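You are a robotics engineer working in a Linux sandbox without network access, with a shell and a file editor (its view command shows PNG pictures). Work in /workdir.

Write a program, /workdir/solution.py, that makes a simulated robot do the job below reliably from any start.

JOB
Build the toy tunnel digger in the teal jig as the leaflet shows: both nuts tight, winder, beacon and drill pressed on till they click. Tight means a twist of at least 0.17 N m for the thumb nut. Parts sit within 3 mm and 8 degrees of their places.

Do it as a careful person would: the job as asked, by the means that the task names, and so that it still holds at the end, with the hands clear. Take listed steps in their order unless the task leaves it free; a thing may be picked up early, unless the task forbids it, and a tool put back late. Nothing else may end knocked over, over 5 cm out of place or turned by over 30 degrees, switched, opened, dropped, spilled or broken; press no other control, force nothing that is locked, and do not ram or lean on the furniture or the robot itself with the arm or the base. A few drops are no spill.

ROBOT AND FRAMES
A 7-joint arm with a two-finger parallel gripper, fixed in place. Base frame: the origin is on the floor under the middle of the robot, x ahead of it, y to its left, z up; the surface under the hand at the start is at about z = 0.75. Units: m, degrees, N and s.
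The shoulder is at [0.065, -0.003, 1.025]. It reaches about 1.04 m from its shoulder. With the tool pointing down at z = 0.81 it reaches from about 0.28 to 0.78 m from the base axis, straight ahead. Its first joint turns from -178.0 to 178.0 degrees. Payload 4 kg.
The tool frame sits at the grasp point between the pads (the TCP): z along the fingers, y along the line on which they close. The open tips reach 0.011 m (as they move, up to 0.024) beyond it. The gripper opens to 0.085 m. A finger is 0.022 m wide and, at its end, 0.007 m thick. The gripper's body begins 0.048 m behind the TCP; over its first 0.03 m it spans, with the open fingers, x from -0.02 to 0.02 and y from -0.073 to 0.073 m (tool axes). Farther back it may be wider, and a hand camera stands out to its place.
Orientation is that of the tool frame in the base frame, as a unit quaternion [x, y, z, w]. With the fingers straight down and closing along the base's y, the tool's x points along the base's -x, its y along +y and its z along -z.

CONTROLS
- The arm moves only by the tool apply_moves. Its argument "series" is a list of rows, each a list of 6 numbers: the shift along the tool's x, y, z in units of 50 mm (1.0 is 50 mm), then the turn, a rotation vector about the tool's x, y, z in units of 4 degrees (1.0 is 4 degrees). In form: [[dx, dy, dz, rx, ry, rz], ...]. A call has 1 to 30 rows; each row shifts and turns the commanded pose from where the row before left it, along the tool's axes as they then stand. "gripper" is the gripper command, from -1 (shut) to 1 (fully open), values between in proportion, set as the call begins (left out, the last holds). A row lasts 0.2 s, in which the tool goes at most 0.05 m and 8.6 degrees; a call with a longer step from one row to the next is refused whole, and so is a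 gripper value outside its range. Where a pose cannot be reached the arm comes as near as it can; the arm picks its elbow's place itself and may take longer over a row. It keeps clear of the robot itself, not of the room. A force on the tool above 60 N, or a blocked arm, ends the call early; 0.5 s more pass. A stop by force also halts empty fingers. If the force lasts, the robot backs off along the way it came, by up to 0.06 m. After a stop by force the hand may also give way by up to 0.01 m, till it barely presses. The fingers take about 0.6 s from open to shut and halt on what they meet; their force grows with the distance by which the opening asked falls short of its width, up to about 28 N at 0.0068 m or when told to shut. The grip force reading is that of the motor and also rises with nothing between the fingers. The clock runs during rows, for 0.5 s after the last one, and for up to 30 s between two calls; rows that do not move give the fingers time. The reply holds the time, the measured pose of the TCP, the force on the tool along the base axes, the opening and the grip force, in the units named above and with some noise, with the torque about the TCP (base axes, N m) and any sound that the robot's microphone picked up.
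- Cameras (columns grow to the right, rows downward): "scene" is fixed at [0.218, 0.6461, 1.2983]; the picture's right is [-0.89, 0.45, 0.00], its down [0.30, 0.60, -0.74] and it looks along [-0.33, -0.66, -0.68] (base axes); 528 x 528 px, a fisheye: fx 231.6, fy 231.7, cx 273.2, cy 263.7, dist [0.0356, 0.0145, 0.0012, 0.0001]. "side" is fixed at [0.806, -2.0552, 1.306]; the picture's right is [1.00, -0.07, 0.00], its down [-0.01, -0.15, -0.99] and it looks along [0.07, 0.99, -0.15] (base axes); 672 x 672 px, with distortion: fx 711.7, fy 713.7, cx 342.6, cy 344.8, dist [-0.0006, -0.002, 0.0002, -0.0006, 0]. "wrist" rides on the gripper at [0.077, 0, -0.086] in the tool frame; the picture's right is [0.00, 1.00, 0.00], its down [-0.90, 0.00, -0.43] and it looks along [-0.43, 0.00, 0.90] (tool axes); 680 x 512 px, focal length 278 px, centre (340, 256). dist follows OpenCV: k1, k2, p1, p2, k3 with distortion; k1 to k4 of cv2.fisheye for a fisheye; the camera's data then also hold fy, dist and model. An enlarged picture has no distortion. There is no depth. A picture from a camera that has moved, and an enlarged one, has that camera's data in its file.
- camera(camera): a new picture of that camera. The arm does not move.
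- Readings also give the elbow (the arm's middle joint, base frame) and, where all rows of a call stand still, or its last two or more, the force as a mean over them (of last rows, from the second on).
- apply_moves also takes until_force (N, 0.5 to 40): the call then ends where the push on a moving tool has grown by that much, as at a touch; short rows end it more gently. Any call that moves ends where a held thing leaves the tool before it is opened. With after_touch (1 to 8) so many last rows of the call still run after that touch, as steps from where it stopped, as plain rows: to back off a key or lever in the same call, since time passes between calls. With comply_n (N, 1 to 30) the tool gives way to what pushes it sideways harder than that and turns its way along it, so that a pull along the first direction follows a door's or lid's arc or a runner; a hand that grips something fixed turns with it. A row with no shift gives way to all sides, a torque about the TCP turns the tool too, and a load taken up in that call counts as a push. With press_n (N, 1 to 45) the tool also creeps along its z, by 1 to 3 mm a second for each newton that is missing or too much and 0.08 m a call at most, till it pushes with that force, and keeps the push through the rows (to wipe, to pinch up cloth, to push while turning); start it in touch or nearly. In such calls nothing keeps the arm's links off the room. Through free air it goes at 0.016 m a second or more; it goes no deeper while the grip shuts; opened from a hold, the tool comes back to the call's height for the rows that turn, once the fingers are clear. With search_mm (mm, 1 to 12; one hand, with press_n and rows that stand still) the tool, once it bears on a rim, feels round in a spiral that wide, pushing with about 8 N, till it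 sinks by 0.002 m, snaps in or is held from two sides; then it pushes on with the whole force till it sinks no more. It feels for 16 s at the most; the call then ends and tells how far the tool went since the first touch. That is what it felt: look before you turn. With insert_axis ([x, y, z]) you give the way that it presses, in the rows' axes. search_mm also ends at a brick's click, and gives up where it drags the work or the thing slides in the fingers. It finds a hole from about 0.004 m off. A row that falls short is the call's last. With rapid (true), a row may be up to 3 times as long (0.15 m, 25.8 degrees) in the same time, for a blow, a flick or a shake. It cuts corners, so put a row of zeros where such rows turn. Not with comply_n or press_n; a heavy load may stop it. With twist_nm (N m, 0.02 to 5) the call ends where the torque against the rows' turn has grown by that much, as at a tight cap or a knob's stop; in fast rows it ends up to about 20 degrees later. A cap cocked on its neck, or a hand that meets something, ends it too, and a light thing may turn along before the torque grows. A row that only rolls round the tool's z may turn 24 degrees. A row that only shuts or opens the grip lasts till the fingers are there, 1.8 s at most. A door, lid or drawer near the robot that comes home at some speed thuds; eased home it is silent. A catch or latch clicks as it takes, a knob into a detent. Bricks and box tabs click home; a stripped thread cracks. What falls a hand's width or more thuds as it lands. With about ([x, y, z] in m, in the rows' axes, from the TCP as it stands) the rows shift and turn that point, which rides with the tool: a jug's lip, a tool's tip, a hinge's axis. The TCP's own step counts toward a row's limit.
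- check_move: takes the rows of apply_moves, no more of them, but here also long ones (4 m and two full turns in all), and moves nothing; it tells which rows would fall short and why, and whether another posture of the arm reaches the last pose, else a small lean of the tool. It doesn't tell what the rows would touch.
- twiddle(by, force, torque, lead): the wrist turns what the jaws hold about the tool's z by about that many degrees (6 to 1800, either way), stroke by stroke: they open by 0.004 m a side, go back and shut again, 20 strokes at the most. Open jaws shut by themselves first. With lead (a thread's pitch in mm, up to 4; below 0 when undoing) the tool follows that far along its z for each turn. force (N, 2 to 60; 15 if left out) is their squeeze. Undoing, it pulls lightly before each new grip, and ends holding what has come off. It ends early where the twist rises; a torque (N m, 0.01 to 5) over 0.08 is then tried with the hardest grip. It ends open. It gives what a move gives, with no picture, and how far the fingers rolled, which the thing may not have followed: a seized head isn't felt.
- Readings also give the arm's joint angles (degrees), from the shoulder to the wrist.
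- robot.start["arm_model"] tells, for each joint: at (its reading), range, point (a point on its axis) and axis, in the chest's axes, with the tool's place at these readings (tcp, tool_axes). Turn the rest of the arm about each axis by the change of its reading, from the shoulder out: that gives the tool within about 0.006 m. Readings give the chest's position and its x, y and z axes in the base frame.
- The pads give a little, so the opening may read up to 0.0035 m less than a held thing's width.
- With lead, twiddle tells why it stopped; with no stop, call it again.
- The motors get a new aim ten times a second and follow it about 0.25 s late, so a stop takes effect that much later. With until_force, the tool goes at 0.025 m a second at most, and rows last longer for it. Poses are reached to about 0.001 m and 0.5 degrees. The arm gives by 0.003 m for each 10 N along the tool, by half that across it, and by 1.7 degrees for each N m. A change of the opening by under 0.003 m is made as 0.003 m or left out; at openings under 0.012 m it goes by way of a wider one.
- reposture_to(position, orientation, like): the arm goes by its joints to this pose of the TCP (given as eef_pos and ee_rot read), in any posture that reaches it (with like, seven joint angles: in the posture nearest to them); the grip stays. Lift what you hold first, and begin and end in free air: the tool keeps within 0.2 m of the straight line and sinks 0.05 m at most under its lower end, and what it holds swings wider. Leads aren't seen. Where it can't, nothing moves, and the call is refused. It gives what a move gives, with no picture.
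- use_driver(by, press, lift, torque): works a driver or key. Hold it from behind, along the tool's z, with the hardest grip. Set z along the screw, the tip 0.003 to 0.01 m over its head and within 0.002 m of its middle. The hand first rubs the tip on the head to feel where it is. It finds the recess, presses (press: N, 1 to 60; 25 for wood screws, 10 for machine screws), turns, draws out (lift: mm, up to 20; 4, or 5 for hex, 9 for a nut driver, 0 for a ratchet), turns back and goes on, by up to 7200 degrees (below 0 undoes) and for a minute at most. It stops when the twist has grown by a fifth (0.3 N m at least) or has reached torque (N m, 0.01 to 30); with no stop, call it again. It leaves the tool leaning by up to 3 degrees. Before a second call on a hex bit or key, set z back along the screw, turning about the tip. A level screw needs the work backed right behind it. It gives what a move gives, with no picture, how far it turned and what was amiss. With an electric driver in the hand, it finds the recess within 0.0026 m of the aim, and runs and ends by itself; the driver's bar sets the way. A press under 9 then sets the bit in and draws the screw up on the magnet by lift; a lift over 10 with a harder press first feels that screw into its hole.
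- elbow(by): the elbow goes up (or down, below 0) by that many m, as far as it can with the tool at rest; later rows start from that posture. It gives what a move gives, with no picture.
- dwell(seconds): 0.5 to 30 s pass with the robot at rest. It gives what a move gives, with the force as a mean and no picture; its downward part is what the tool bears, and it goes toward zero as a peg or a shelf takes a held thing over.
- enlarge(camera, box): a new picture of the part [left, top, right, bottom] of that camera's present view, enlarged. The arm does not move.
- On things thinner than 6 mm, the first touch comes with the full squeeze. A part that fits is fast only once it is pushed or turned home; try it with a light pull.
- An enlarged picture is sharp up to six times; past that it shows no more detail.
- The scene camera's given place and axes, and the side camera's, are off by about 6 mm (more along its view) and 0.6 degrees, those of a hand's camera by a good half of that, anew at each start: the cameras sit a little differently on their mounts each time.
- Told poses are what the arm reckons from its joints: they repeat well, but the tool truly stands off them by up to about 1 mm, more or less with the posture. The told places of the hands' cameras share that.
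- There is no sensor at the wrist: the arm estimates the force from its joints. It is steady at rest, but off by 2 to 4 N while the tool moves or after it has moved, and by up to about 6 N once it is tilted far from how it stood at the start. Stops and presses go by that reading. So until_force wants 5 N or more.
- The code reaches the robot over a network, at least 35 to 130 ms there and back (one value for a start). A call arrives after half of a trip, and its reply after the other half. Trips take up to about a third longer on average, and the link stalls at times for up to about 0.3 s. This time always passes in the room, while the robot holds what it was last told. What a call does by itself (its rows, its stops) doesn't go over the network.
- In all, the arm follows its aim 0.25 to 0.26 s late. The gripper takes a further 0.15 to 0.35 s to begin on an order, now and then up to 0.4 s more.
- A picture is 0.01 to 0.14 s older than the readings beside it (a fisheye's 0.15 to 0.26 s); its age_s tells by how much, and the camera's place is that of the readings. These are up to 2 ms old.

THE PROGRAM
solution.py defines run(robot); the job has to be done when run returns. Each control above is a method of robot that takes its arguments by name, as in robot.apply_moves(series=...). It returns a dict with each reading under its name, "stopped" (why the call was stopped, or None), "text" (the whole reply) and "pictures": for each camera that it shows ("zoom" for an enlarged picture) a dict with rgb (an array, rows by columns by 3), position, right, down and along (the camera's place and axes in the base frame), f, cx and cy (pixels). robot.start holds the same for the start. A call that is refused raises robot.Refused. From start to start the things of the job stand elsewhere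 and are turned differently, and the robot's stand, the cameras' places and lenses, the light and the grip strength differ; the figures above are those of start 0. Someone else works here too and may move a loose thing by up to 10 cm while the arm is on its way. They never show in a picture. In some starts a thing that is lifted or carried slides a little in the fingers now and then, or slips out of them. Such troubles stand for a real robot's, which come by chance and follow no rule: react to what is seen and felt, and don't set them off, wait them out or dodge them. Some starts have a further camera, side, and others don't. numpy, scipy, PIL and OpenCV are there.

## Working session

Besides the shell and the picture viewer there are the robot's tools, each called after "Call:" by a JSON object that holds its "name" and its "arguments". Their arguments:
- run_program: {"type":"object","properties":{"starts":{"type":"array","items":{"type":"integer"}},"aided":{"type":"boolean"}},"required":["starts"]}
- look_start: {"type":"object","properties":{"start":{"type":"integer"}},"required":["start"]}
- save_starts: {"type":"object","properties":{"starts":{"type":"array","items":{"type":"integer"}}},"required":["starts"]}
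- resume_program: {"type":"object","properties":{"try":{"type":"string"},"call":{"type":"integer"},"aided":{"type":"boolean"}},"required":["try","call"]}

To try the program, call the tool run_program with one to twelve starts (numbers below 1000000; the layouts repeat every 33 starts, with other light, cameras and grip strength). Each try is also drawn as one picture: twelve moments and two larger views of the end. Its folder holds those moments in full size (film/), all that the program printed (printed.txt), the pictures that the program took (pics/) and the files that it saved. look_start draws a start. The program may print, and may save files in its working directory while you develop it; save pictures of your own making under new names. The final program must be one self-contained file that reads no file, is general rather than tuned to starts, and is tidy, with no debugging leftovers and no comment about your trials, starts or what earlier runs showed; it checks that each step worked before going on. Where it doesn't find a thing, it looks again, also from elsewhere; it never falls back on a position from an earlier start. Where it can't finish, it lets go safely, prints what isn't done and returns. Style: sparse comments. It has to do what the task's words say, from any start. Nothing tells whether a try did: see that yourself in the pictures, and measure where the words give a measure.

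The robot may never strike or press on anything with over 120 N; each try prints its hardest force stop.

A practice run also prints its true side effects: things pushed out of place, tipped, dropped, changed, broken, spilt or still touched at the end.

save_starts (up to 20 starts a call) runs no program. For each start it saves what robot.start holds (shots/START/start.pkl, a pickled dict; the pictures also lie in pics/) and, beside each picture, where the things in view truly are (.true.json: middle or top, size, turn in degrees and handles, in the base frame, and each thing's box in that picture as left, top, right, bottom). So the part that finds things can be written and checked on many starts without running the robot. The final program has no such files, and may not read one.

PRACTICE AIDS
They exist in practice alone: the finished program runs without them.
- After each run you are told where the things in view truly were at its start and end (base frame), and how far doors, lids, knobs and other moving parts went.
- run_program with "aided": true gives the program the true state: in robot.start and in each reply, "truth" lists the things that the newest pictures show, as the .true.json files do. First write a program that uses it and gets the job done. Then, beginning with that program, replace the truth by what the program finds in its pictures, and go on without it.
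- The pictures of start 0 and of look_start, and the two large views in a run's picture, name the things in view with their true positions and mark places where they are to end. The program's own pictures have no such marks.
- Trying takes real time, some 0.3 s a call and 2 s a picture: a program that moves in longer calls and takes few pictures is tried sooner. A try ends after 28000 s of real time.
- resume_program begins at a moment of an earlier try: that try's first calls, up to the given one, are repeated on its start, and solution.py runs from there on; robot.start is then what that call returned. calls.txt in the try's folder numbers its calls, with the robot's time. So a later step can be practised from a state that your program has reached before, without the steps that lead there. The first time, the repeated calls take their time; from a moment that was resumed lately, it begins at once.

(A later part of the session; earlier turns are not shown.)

```bash
cd /workdir/dev; wc -l s*_*.py; cat s1_geo.py
```

```text
  210 s1_geo.py
  114 s2_models.py
  292 s3_vision.py
  131 s4_arm.py
  107 s5_kinds.py
  854 total
"""Builds the toy tunnel digger in the teal jig.

Every part is a set of convex solids. These are fitted to the edges in wrist camera pictures to find a part on the bench,
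in the fingers or on the toy, and they also serve to plan grasps that touch nothing else.
Jig frame: x along the jig toward the drill, y away from the robot, z up from the bench.
"""
import collections
import functools
import itertools

import cv2
import numpy as np
from scipy.spatial import ConvexHull
from scipy.spatial.transform import Rotation

MM = 0.001
BENCH = 0.75
EX, EY, EZ = np.eye(3)


# ---------------------------------------------------------------- geometry

def unit(v):
    return v / np.maximum(np.linalg.norm(v, axis=-1, keepdims=True), 1e-12)


def wrap(deg, period=360.0):
    return (deg + period / 2) % period - period / 2


def rot(axis, deg):
    return Rotation.from_rotvec(np.asarray(axis, float) * deg, degrees=True).as_matrix()


def rotvec(R):
    return Rotation.from_matrix(R).as_rotvec(degrees=True)


def pose(p=(0, 0, 0), R=None):
    T = np.eye(4)
    T[:3, 3] = p
    if R is not None:
        T[:3, :3] = R
    return T


def flat(x, y, z, yaw=0.0):
    return pose((x, y, z), rot(EZ, yaw))


def inv(T):
    return pose(-T[:3, :3].T @ T[:3, 3], T[:3, :3].T)


def apply(T, pts):
    return np.asarray(pts) @ T[:3, :3].T + T[:3, 3]


def shifted(T, d):
    return pose(T[:3, 3] + d, T[:3, :3])


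def yaw_of(T):
    return np.degrees(np.arctan2(T[1, 0], T[0, 0]))


def angle(a, b):
    return np.degrees(np.arccos(np.clip(unit(a) @ unit(b), -1, 1)))


def gap(A, B):
    return np.linalg.norm(A[:3, 3] - B[:3, 3]), np.linalg.norm(rotvec(A[:3, :3].T @ B[:3, :3]))


def turn_onto(a, b):
    return rot(unit(np.cross(a, b)), angle(a, b))


# ---------------------------------------------------------------- shapes (given in mm)

def box(x, y, z, bevel=0.0):
    corners = np.array(list(itertools.product(x, y, z)), float)
    if not bevel:
        return corners
    inward = np.sign(corners.mean(0) - corners) * bevel
    return np.vstack([corners + inward * (1 - e) for e in np.eye(3)])


def along(axis, pts):
    return np.roll(pts, (axis + 1) % 3, axis=1)


def lathe(profile, at=(0, 0), axis=2, n=24):
    a = np.arange(n) * 2 * np.pi / n
    return along(axis, np.vstack([np.c_[at[0] + r * np.cos(a), at[1] + r * np.sin(a), np.full(n, h)] for r, h in profile]))


def rod(r, span, at=(0, 0), axis=2, tip=0.0, n=24):
    top = [(r, span[1] - tip), (r - tip, span[1])] if tip else [(r, span[1])]
    return lathe([(r, span[0])] + top, at, axis, n)


def prism(outline, span, axis):
    return along(axis, np.array([(a, b, h) for h in span for a, b in outline], float))


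def mirrored(solids, axis):
    return solids + [pts * (1 - 2 * np.eye(3)[axis]) for pts in solids]


def paint(colour, *solids):
    return [(colour, pts) for pts in solids]


def ring(r, h, at=(0, 0), axis=2, side=1, n=24):
    return lathe([(r, h)], at, axis, n), side * np.eye(3)[axis]


class Solid:
    def __init__(self, colour, pts):
        self.colour, self.pts = colour, pts * MM
        hull = ConvexHull(pts)
        eq = hull.equations
        face = np.argmax(np.abs(eq[:, None] - eq[None]).max(2) < 1e-5, axis=1)
        self.planes = eq[np.unique(face)] * [1, 1, 1, MM]
        self.triangles = self.pts[hull.simplices]
        self.edges = [(*np.delete(tri, k), eq[i, :3], eq[j, :3])
                      for i, tri in enumerate(hull.simplices) for k, j in enumerate(hull.neighbors[i]) if face[i] < face[j]]


class Shape:
    """Convex solids, with points spread along their edges, along marks drawn on them and over their skin."""

    def __init__(self, solids, marks=(), pitch=1.2, skin=2.5):
        self.solids = [Solid(c, p) for c, p in solids]
        self.corners = np.vstack([s.pts for s in self.solids])
        self.lo, self.hi = self.corners.min(0), self.corners.max(0)
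        self.middle, self.radius = (self.lo + self.hi) / 2, np.linalg.norm(self.hi - self.lo) / 2
        self.planes = np.vstack([s.planes for s in self.solids])
        self.first = np.cumsum([0] + [len(s.planes) for s in self.solids[:-1]])
        self.spread_edges(marks, pitch * MM)
        self.spread_skin(skin * MM)
        pts = np.vstack([[s.pts.mean(0) for s in self.solids], self.corners, self.edge])
        self.probes = pts[np.unique(np.round(pts / (1.6 * pitch * MM)), axis=0, return_index=True)[1]]

    def spread_edges(self, marks, step):
        rows = [(s.pts[i], s.pts[j], n1, n2, n1 @ n2 < 0.55) for s in self.solids for i, j, n1, n2 in s.edges]
        rows += [(a * MM, b * MM, n, n, True) for pts, n in marks for a, b in zip(pts, np.roll(pts, 1, 0))]
        a, b, n1, n2, sharp = map(np.array, zip(*rows))
        count = np.maximum(1, np.round(np.linalg.norm(b - a, axis=1) / step)).astype(int)
        k = np.repeat(np.arange(len(a)), count)
        edge = a[k] + (b - a)[k] * np.concatenate([(np.arange(c) + 0.5) / c for c in count])[:, None]
        keep = np.all([self.depth(edge + (0.15 * p[k] - 0.05 * q[k]) * MM) > 0 for p, q in ((n1, n2), (n2, n1))], 0)
        k = k[keep]
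        self.edge, self.tangent, self.n1, self.n2, self.sharp = edge[keep], unit(b - a)[k], n1[k], n2[k], sharp[k]

    def spread_skin(self, step):
        rng = np.random.default_rng(0)
        pts, colours = [], []
        for s in self.solids:
            tri = s.triangles
            area = np.linalg.norm(np.cross(tri[:, 1] - tri[:, 0], tri[:, 2] - tri[:, 0]), axis=1) / 2
            n = int(area.sum() / step ** 2) + 4
            pts.append(np.einsum('nk,nkd->nd', rng.dirichlet([1, 1, 1], n), tri[rng.choice(len(tri), n, p=area / area.sum())]))
            colours += [s.colour] * n
        pts = np.vstack(pts)
        keep = rng.permutation(np.flatnonzero(self.depth(pts) > -0.1 * MM))
        self.skin, self.skin_colour = pts[keep], np.array(colours)[keep]

    def depth(self, pts):
        """Distance of points from the shape, never too large; below zero inside."""
        return np.maximum.reduceat(pts @ self.planes[:, :3].T + self.planes[:, 3], self.first, axis=1).min(1)

    def bounds(self, T):
        middle, half = apply(T, self.middle), np.abs(T[:3, :3]) @ (self.hi - self.middle)
        return middle - half, middle + half

    def hides(self, pts, eye, grow=-0.15 * MM):
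        out = np.zeros(len(pts), bool)
        near = np.linalg.norm(np.cross(self.middle - pts, unit(eye - pts)), axis=1) < self.radius + abs(grow)
        if near.any():
            height = pts[near] @ self.planes[:, :3].T + self.planes[:, 3] - grow
            slope = (eye - pts[near]) @ self.planes[:, :3].T
            slope[np.abs(slope) < 1e-12] = 1e-12
            t = -height / slope
            enter = np.maximum.reduceat(np.where(slope < 0, t, 0), self.first, axis=1)
            leave = np.minimum.reduceat(np.where(slope > 0, t, 1), self.first, axis=1)
            out[near] = (np.maximum(enter, 0) < np.minimum(leave, 1)).any(1)
        return out

    def facing_edges(self, eye):
        ray = eye - self.edge
        a, b = (ray * self.n1).sum(1) > 0, (ray * self.n2).sum(1) > 0
        return np.flatnonzero((a != b) | (a & b & self.sharp))


def clearance(shape, T, obstacles, most=0.02):
    """The least distance of a shape from (shape, pose) pairs, up to most."""
    lo, hi = shape.bounds(T)
    for other, place in obstacles:
        a, b = other.bounds(place)
        if (a - hi).max() < most and (lo - b).max() < most:
            between = inv(T) @ place
            for solid, pts in ((shape, apply(between, other.probes)), (other, apply(inv(between), shape.probes))):
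                pts = pts[((pts > solid.lo - most) & (pts < solid.hi + most)).all(1)]
                if len(pts):
                    most = min(most, solid.depth(pts).min())
            if most < 0:
                break
    return most
```

```bash
cd /workdir/dev; cat s2_models.py
```

```text
# ---------------------------------------------------------------- the hand, the jig and the parts

def finger_reach(width):
    return (np.sqrt(57.15 ** 2 - (width / MM / 2 - 5.5) ** 2) - 32.9) * MM


@functools.cache
def hand_at(mm):
    y, z = mm / 2, finger_reach(mm * MM) / MM
    finger = [box((-11, 11), (y, y + 7), (z - 38, z)),
              prism([(y + 7, z - 3), (y + 11, z - 8), (y + 15, z - 36), (y + 7, z - 36)], (-8, 8), 0),
              prism([(y + 5, z - 36), (y + 16, z - 36), (y + 33, z - 50), (y + 33, z - 62), (y / 3 + 46, -102), (20, -102)],
                    (-14, 14), 0),
              prism([(y + 4, z - 42), (y + 10, z - 38), (y + 19, z - 44), (20, -86), (6, -86)], (-19.5, 19.5), 0)]
    body = [box((-20, 20), (-37, 37), (-80, -52)), rod(44, (-350, -76), n=12), box((-58, 0), (-18, 18), (-120, -76)),
            box((30, 102), (-16, 16), (-130, -94)), box((30, 76), (-47, 47), (-168, -130))]
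    return Shape(paint('black', *mirrored(finger, 1), *body), pitch=3, skin=30)


def hand_shape(width):
    return hand_at(int(round(width / MM)))


def jig_shape():
    ends = prism([(10, 96), (36.9, 96), (40.2, 98.5), (40.2, 100), (10, 100)], (-19.9, 19.9), 1)
    sides = prism([(28.9, 10), (28.9, 33.7), (30.9, 37.2), (35.9, 37.2), (35.9, 10)], (-24.8, 24.8), 0)
    return Shape(paint('teal', box((-94.8, 94.8), (-23.9, 23.9), (10, 28.1)), *mirrored([ends], 0), *mirrored([sides], 1))
                 + paint('steel', box((-114.4, 114.4), (-54.2, 54.2), (0, 10))))


def leaflet_shape():
    return Shape(paint('white', prism([(0, 0), (150, 260), (240, 0)], (-210, 210), 0)), pitch=5, skin=20)


def chassis_shape():
    walls = [prism([(10.4, a), (29.5 - 1.3 * p, a), (29.5, a + p), (29.5, b - q), (29.5 - 1.3 * q, b), (10.4, b)], (25.1, 28), 1)
             for a, b, p, q in ((-95, -69.8, 0, 1.9), (-62.2, 62.2, 1.9, 1.9), (69.8, 95, 1.9, 0))]
    walls += [box((-95, 95), (25.1, 28), (3, 10.4)), box((-52, -28), (16.8, 19.2), (3, 10.5))]
    body = [box((-95, 95), (-28, 28), (0, 3)), *mirrored([box((92.1, 95), (-25.1, 25.1), (3, 29.5))], 0)]
    body += [box(x, (-12, 12), (3, 10.5)) for x in ((-61.2, -58.8), (-21.2, -18.8))]
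    for x in ((56.1, 59.1), (82.1, 85.1)):
        body.append(box(x, (-12, 12), (3, 33.6)))
        walls.append(prism([(4.5, 33.6), (4.5, 38.6), (6.5, 41.6), (12, 41.6), (12, 33.6)], x, 0))
    studs = ((-82, 69), (0, 69), (33, 35.8))
    return Shape(paint('black', *body, *mirrored(walls, 1), *[rod(5.5, (3, 19.6), (x, 0), n=16) for x, _ in studs])
                 + paint('steel', *[rod(3, (19.6, top), (x, 0), tip=1.3, n=16) for x, top in studs]))


def axle_shape():
    wheel = lathe([(25.8, 31.1), (26.9, 32.6), (26.9, 42), (25.8, 43.5)], axis=1, n=32)
    return Shape(paint('black', *mirrored([wheel], 1)) + paint('steel', rod(3, (-31.1, 31.1), axis=1, n=16)))


def motor_shape():
    return Shape(paint('white', box((-18, 18), (-16, 16), (0, 44.7), 1.5)) + paint('steel', rod(2.5, (44.7, 65), tip=1, n=16)),
                 [ring(10.6, 16 * side, (24.3, 0), 1, side) for side in (-1, 1)])


def gear_shape(colour, teeth, r, hub):
    half = [(r - 2.8, -2.4), (r, -0.6), (r, 0.6), (r - 2.8, 2.4)]
    pair = prism(half + [(-a, b) for a, b in half], (0, 6), 2)
    return Shape(paint(colour, *[pair @ rot(EZ, 360 * k / teeth) for k in range(teeth // 2)], rod(hub, (6, 22))), [ring(3.5, 22)])


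def shaft_shape():
    return Shape(paint('green', rod(11, (-44, -34), axis=0), rod(7, (-26, -5), axis=0), rod(10, (25, 28.5), axis=0),
                       rod(7, (28.5, 44), axis=0, tip=1.2)) + paint('steel', rod(4, (-34, 25), axis=0, n=16)))


def rest_shape():
    posts = [box(x, y, z) for x in ((-32.4, -28.8), (3, 6.6)) for y, z in (((0, 12), (7.5, 18)), ((4.3, 12), (18, 26.5)))]
    return Shape(paint('wood', box((-45, 14), (-20, 20), (0, 7.5)), *mirrored(posts, 1)))


def shell_shape():
    side = [box((-95, 95), (6.4, 28), (0, 12)), box((42.8, 69.2), (13.2, 17.6), (25.4, 31.2)),
            rod(4, (25.4, 40), (19, 18.5), tip=1.2)]
    return Shape(paint('yellow', box((-95, 95), (-28, 28), (12, 25.4)), box((-95, -92), (-6.4, 6.4), (0, 12)), *mirrored(side, 1),
                       *[box(x, (-17.6, 17.6), (25.4, 31.2)) for x in ((38.4, 42.8), (69.2, 73.6))]),
                 [ring(r, 25.4, (x, 0)) for x, r in ((-82, 3.8), (-40, 4.55), (0, 3.8))])


def winder_shape():
    half = [(15.7, 5), (22.8, 14.9), (30.2, 14.9), (32.5, 12.2)]
    wing = prism(half + [(a, -b) for a, b in half], (-2.4, 2.4), 1)
    return Shape(paint('steel', rod(9, (0, 3.5)), rod(7, (3.5, 15.7)), wing))


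def seat_shape():
    return Shape(paint('red', box((-12, 12), (-12, 12), (0, 14.2), 0.9), box((-12, -6), (-12, 12), (13.2, 30.2), 0.9)))


def cab_shape():
    side = [box((19.3, 22), (-22, 19.3), (0, 15.8)), box((16.3, 22), (16.3, 22), (15.8, 37.1))]
    return Shape(paint('orange', box((-22, 22), (-22, 22), (37.1, 41.7), 0.5), rod(3, (41.7, 48), tip=1, n=16),
                       *[p @ rot(EZ, 90 * k) for p in side for k in range(4)]))


def pipe_shape():
    return Shape(paint('grey', rod(8.5, (0, 3)), rod(7, (3, 46))), [ring(4.55, 46)])


def nut_shape():
    return Shape(paint('yellow', rod(12.4, (0, 14))), [ring(3.25, 14)])


def beacon_shape():
    return Shape(paint('blue', lathe([(9, 0), (9, 14), (7, 18), (3, 20)])))


def drill_shape():
    return Shape(paint('brown', lathe([(40.5, 0), (2.5, 97.7)], axis=0, n=6)))
```

```bash
cd /workdir/dev; cat s3_vision.py
```

```text
# ---------------------------------------------------------------- pictures

TOLD_MOUNT = pose((0.0769, 0, -0.0865), np.array([[0, -0.90277, -0.43013], [1, 0, 0], [0, -0.43013, 0.90277]]))
# hue, its tolerance, least saturation
HUES = {'teal': (183, 22, 0.22), 'blue': (218, 22, 0.3), 'green': (128, 30, 0.3), 'yellow': (47, 13, 0.5),
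        'orange': (22, 13, 0.5), 'red': (3, 14, 0.35), 'brown': (10, 40, 0.12), 'wood': (35, 15, 0.3)}
PLAIN = ('white', 'grey', 'steel')


def nudge(T, d, about):
    """T shifted by d[:3] and turned by d[3:] (radians) about a point."""
    R = Rotation.from_rotvec(d[3:]).as_matrix()
    return pose(about + R @ (T[:3, 3] - about) + d[:3], R @ T[:3, :3])


def some(k, most):
    return k[np.linspace(0, len(k) - 1, min(most, len(k))).astype(int)]


def ramp(x, a, b):
    return np.clip((x - a) / (b - a), 0, 1)


class View:
    """A wrist camera picture with the tool's pose; the lens sits at eye.mount in the tool frame."""

    def __init__(self, picture, eye, width):
        axes = np.array([picture['right'], picture['down'], picture['along']], float).T
        self.tool = pose(picture['position'], Rotation.from_matrix(axes).as_matrix()) @ inv(TOLD_MOUNT)
        self.eye, self.width = eye, width
        self.f, self.centre = picture['f'], np.array([picture['cx'], picture['cy']]) - 0.5
        self.rgb = np.asarray(picture['rgb'], np.float32)
        self.size = np.array(self.rgb.shape[1::-1])
        self.cache = {}

    @property
    def cam(self):
        return self.tool @ self.eye.mount

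    def project(self, pts):
        q = apply(inv(self.cam), pts)
        return self.centre + self.f * q[..., :2] / np.maximum(q[..., 2:], 1e-3)

    def inside(self, px, border=3):
        return ((px >= border) & (px <= self.size - 1 - border)).all(-1)

    def scale(self, point):
        """Pixels per metre at a point."""
        return self.f / max(apply(inv(self.cam), point)[2], 0.03)

    def on_level(self, px, z):
        ray = np.concatenate([(px - self.centre) / self.f, np.ones_like(px[..., :1])], -1) @ self.cam[:3, :3].T
        return self.cam[:3, 3] + ray * (z - self.cam[2, 3]) / np.minimum(ray[..., 2:], -1e-3)

    def sample(self, image, px):
        at = np.rint(px).astype(int)
        return image[np.clip(at[..., 1], 0, self.size[1] - 1), np.clip(at[..., 0], 0, self.size[0] - 1)] * self.inside(px, 0)

    def kept(self, key, make):
        if key not in self.cache:
            self.cache[key] = make()
        return self.cache[key]

    def smooth(self, sigma):
        return self.kept(sigma, lambda: cv2.GaussianBlur(self.rgb, (0, 0), sigma))

    def grain(self):
        return self.kept('grain', lambda: np.median(np.abs(self.rgb - self.smooth(1.0))[::3, ::3]) + 0.25)

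    def colour(self, name):
        """How well each pixel suits a colour, from 0 to 1."""
        def make():
            h, s, v = cv2.split(cv2.cvtColor(self.smooth(1.4) / self.eye.white, cv2.COLOR_RGB2HSV))
            v = v / np.percentile(v[::8, ::8], 85)
            if name in HUES:
                hue, wide, least = HUES[name]
                suits = ramp(np.abs(wrap(h - hue)), wide * 1.3, wide * 0.8) * ramp(s, least * 0.7, least * 1.1)
                if name == 'brown':
                    return suits * ramp(v, 0.75, 0.6) * ramp(s, 0.7, 0.55)
                return suits * ramp(s * v, 0.04, 0.08)
            low, high = {'black': (-1, 0.45), 'grey': (0.15, 0.9), 'white': (0.35, 9), 'steel': (0.05, 9)}[name]
            return ramp(s * v, 0.3, 0.15) * ramp(v, low, low + 0.1) * ramp(v, high + 0.1, high - 0.1)
        return self.kept(name, make)

    def lines(self):
        """Thin edges; each pixel holds the cosine and sine of twice the edge's angle, weighted by its clearness."""
        def make():
            img = self.smooth(1.3)
            gx, gy, wx, wy = [cv2.Sobel(i, -1, *d, scale=0.125) for i in (img, self.smooth(4.0)) for d in ((1, 0), (0, 1))]
            thin = cv2.Canny(np.int16(gx * 64), np.int16(gy * 64), 8, 8, L2gradient=True) > 0
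            xx, yy, xy, wide, light = [cv2.transform(g, np.ones((1, 3))) for g in (gx * gx, gy * gy, gx * gy, wx * gx + wy * gy, img)]
            floor = (0.6 * self.grain() + 0.3 + 0.006 * light) ** 4
            power = xx + yy + 1e-6
            return np.dstack([xx - yy, 2 * xy]) * (thin * ramp(wide / power, 0.8, 0.55) * power / (power ** 2 + floor))[..., None]
        return self.kept('lines', make)

    def directions(self, blur):
        """The thin edges spread by blur pixels, as complex numbers of length up to 1."""
        blur = 2.0 ** (np.round(2 * np.log2(max(blur, 1.2))) / 2)

        def make():
            field = (cv2.GaussianBlur(self.lines(), (0, 0), blur) * float(2.5 * blur)).view(np.complex64)[..., 0]
            return field / np.maximum(np.abs(field), 1)
        return self.kept(('directions', blur), make)

    def showing(self, shape, T, local, others):
        """Which of the shape's own points lie in the picture with nothing in front of them."""
        pts, lens = apply(T, local), self.cam[:3, 3]
        k = np.flatnonzero(self.inside(self.project(pts)))
        for solid, place, grow in [(shape, T, -0.15), (hand_shape(self.width), self.tool, 0.5), *[(*o, 0.3) for o in others]]:
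            back = inv(place)
            k = k[~solid.hides(apply(back, pts[k]), apply(back, lens), grow * MM)]
        return k

    def edges(self, shape, T, others=(), most=600):
        """Points on the shape's edges that should show, with their places and normals in the picture."""
        k = shape.facing_edges(apply(inv(T), self.cam[:3, 3]))
        k = some(k[self.inside(self.project(apply(T, shape.edge[k])))], most)
        k = k[self.showing(shape, T, shape.edge[k], others)]
        pts = apply(T, shape.edge[k])
        px = self.project(pts)
        run = unit(self.project(pts + 1e-4 * shape.tangent[k] @ T[:3, :3].T) - px)
        return pts, px, np.c_[-run[:, 1], run[:, 0]]

    def offsets(self, px, normal, reach):
        """How far along each normal the clearest nearby edge lies, in pixels, and how clear it is (0 to 1)."""
        step = max(1.0, reach / 8)
        s = np.arange(-int(reach / step) - 2, int(reach / step) + 3) * step
        img = self.smooth(0.7 * 2.0 ** np.round(np.log2(step)))
        run = np.c_[normal[:, 1], -normal[:, 0]]
        lines = [(px + run * t * step)[:, None] + normal[:, None] * s[:, None] for t in (-2, -1, 0, 1, 2)]
        strip = np.mean([cv2.remap(img, line.astype(np.float32), None, cv2.INTER_LINEAR, borderMode=cv2.BORDER_REPLICATE)
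                         for line in lines], 0)
        rise = np.linalg.norm(strip[:, 2:] - strip[:, :-2], axis=2) / 2
        floor = 1.5 * self.grain() / step + 0.5 + 0.015 * strip[:, 2:-2].mean(2)
        mid = rise[:, 1:-1]
        clear = mid ** 2 / (mid ** 2 + floor ** 2) * (mid >= rise[:, 2:]) * (mid >= rise[:, :-2])
        i = np.argmax(clear * mid ** 0.3 * np.exp(-(s[2:-2] / reach) ** 2), axis=1)
        rows = np.arange(len(px))
        a, b, c = rise[rows, i], rise[rows, i + 1], rise[rows, i + 2]
        return s[i + 2] + step * np.clip((a - c) / (2 * np.minimum(a - 2 * b + c, -1e-6)), -0.5, 0.5), clear[rows, i]

    def measure(self, shape, T, reach, others=()):
        """Edge points, the direction in which each is measured, its miss in metres and its weight."""
        pts, px, normal = self.edges(shape, T, others)
        if len(pts) < 3:
            return pts[:0], pts[:0], np.zeros(0), np.zeros(0)
        scale = self.scale(pts.mean(0))
        reach = max(reach * scale, 2.0)
        miss, clear = self.offsets(px, normal, reach)
        q = apply(inv(self.cam), pts)
        way = np.c_[normal, -(normal * q[:, :2]).sum(1) / q[:, 2]] @ self.cam[:3, :3].T
        trust = min(1, 200 / len(pts)) / 6 / max(0.12 * MM, reach / scale / 5) ** 2
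        return pts, way, miss * q[:, 2] / self.f, trust * clear * np.clip(1 - (miss / reach) ** 2, 0, 1) ** 2

    def scan(self, shape, T, shifts, blur, others=(), most=200):
        """How well edges and colours agree with the shape under each shift, and how many edge points show."""
        pts, px, normal = self.edges(shape, T, others, most)
        skin = self.showing(shape, T, shape.skin[:most], others)
        if len(pts) < 8 or len(skin) < 2:
            return np.zeros(len(shifts)), 0
        middle = pts.mean(0)
        moved = (self.project(middle + shifts) - self.project(middle))[:, None]
        field = self.sample(self.directions(blur * self.scale(middle)), px + moved)
        edges = (field * (normal[:, 0] - 1j * normal[:, 1]) ** 2).real.mean(1)
        spots, names = self.project(apply(T, shape.skin[skin])), shape.skin_colour[skin]
        colours = sum(self.sample(self.colour(name), spots[names == name] + moved).sum(1) for name in set(names)) / len(skin)
        return np.maximum(edges, 0) * (0.15 + 0.85 * colours), len(pts)


def fit(views, shape, T, slack, others=(), axes=np.eye(3), reaches=(2.5, 1.5, 1, 0.6, 0.4), about=None, prior=None):
    """The pose at which the shape's edges lie best on the pictures'; slack (mm, degrees, along axes) ties it to the prior."""
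    prior = T if prior is None else prior
    about = apply(prior, shape.middle) if about is None else about
    pivot = apply(inv(prior), about)
    spread = np.kron(np.eye(2), axes) * np.r_[np.array(slack[:3]) * MM, np.radians(slack[3:])].clip(1e-6)
    tie = np.linalg.inv(spread @ spread.T)
    for reach in reaches:
        centre = apply(T, pivot)
        H, b = tie.copy(), -tie @ np.r_[centre - about, np.radians(rotvec(T[:3, :3] @ prior[:3, :3].T))]
        for view in views:
            pts, way, miss, weight = view.measure(shape, T, reach * MM, others)
            J = np.c_[way, np.cross(pts - centre, way)]
            H += J.T @ (J * weight[:, None])
            b += J.T @ (weight * miss)
        T = nudge(T, np.linalg.solve(H, b), centre)
    return T


def agreement(views, shape, T, others=()):
    """How well the pictures show the shape at this pose (0 to 1), and on how many edge points that rests."""
    scores, counts = zip(*[view.scan(shape, T, np.zeros((1, 3)), 0.3 * MM, others, 500) for view in views])
    return float(np.ravel(scores) @ counts) / max(sum(counts), 1), max(counts)


def grid(half, step, axes=(EX, EY)):
    ticks = np.arange(-round(half / step), round(half / step) + 1) * step
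    return np.array(list(itertools.product(ticks, repeat=len(axes)))) @ np.array(axes)


def best_of(views, shape, poses, shifts, blur, others=(), keep=1):
    """The best few of the poses, each under its best shift."""
    found = []
    for T in poses:
        scores, counts = zip(*[view.scan(shape, T, shifts, blur, others) for view in views])
        total = np.array(counts) @ np.array(scores) / (sum(counts) + 15)
        found.append((total.max(), shifted(T, shifts[total.argmax()])))
    return sorted(found, key=lambda f: -f[0])[:keep]


def turned(shape, T, angles, axis=EZ):
    return [nudge(T, np.r_[0, 0, 0, np.radians(a) * axis], apply(T, shape.middle)) for a in angles]


def covered(view, things):
    """A mask of the pixels that the hand and the given (shape, pose) pairs take up."""
    mask = np.zeros(view.size[::-1], np.uint8)
    for shape, T in [(hand_shape(view.width), view.tool), *things]:
        for solid in shape.solids:
            pts = apply(T, solid.pts)
            if apply(inv(view.cam), pts)[:, 2].min() > 0.01:
                cv2.fillConvexPoly(mask, cv2.convexHull(np.rint(view.project(pts)).astype(np.int32)), 1)
    return cv2.dilate(mask, np.ones((7, 7))) > 0


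def likely_spots(views, shape, area, height, known, most):
    """Places over an area (frame, corners) where the pictures show the shape's colour and nothing known accounts for it."""
    (frame, lo, hi), cell, colour = area, 0.003, shape.solids[0].colour
    x, y = np.meshgrid(np.arange(lo[0], hi[0], cell), np.arange(lo[1], hi[1], cell))
    pts = apply(frame, np.dstack([x, y, np.full_like(x, height)]))
    total, seen = np.zeros((*x.shape, 3), np.float32), np.zeros(x.shape)
    for view in views:
        px = view.project(pts)
        below = apply(inv(frame), view.on_level(px, frame[2, 3]))[..., :2]
        sign = (view.colour(colour) * ~covered(view, known))[..., None] * [1, 0, 0]
        if colour in PLAIN:
            sign = sign[..., :1] * np.dstack([np.linalg.norm(view.lines(), axis=2), view.lines()]) * 4
        fair = ((below > lo) & (below < hi)).all(2)
        total += np.dstack([view.sample(cv2.blur(layer, (5, 5)), px) * fair for layer in cv2.split(sign)])
        seen += view.inside(px)
    heap = cv2.GaussianBlur(total / np.maximum(seen, 1)[..., None], (0, 0), 0.35 * shape.radius / cell)
    heap = heap[..., 0] - 0.7 * np.hypot(heap[..., 1], heap[..., 2])
    peaks = (heap >= cv2.dilate(heap, np.ones((int(0.8 * shape.radius / cell) + 2,) * 2))) & (heap > 0.012)
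    return pts[peaks][np.argsort(-heap[peaks])[:most]]


def bench_edge(views, frame, outward, span, known, far=0.8):
    """How far from the frame's origin the light bench top ends in a direction."""
    distances, run = np.arange(0.1, far, 0.002), np.cross(EZ, outward)
    pts = distances[:, None, None] * outward + np.linspace(*span, 80)[:, None] * run
    steps = []
    for view in views:
        inner, outer = [view.project(apply(frame, pts + d * outward)) for d in (-0.004, 0.004)]
        free = view.smooth(1.0).mean(2) * ~covered(view, known)
        a, b = view.sample(free, inner), view.sample(free, outer)
        steps.append(np.ma.masked_where(a * b == 0, (a - b) / (a + b + 20)))
    steps = np.ma.hstack(steps)
    drop = np.ma.median(steps, 1).filled(0) * (steps.count(1) > 25)
    clear = np.flatnonzero(drop > max(0.04, 0.5 * drop.max()))
    return distances[clear[0]] + 0.003 if len(clear) else far


def seeing(views, shape, T, most):
    """The views that show the most of a shape, in the finest detail."""
    pts = apply(T, shape.skin[:40])
    share = [v.inside(v.project(pts)).mean() ** 2 * v.scale(pts.mean(0)) ** 0.3 for v in views]
    return [views[k] for k in np.argsort(share)[::-1][:most] if share[k] > 0]


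def calibrate(eye, stands, shape, T):
    """Fits the camera's mount and a fixed shape's pose to groups of views, each taken in one posture of the arm."""
    spread = np.r_[[20 * MM] * 2, 1.5 * MM, 1e-6, 1e-6, 0.1, [6 * MM] * 3, [0.01] * 3, ([0.4 * MM] * 3 + [0.001] * 3) * len(stands)]
    total = np.zeros(len(spread))
    total[2] = T[2, 3] - BENCH
    for reach in (8, 6, 4, 3, 2, 1.5, 1, 0.7, 0.5, 0.4):
        H, b = np.diag(spread ** -2.0), -total / spread ** 2
        for k, views in enumerate(stands):
            own = slice(12 + 6 * k, 18 + 6 * k)
            for view in views:
                lens, R = view.cam[:3, 3], view.tool[:3, :3]
                pts, way, miss, weight = view.measure(shape, nudge(T, total[own], lens), reach * MM)
                J = np.zeros((len(pts), len(spread)))
                J[:, own] = np.c_[way, np.cross(pts - lens, way)]
                J[:, :12] = np.c_[way, np.cross(pts - T[:3, 3], way), -way @ R, -np.cross(pts - lens, way) @ R]
                H += J.T @ (J * weight[:, None])
                b += J.T @ (weight * miss)
        step = np.linalg.solve(H, b)
        total += step
        T, eye.mount = nudge(T, step[:6], T[:3, 3]), nudge(eye.mount, step[6:12], eye.mount[:3, 3])
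    return T
```

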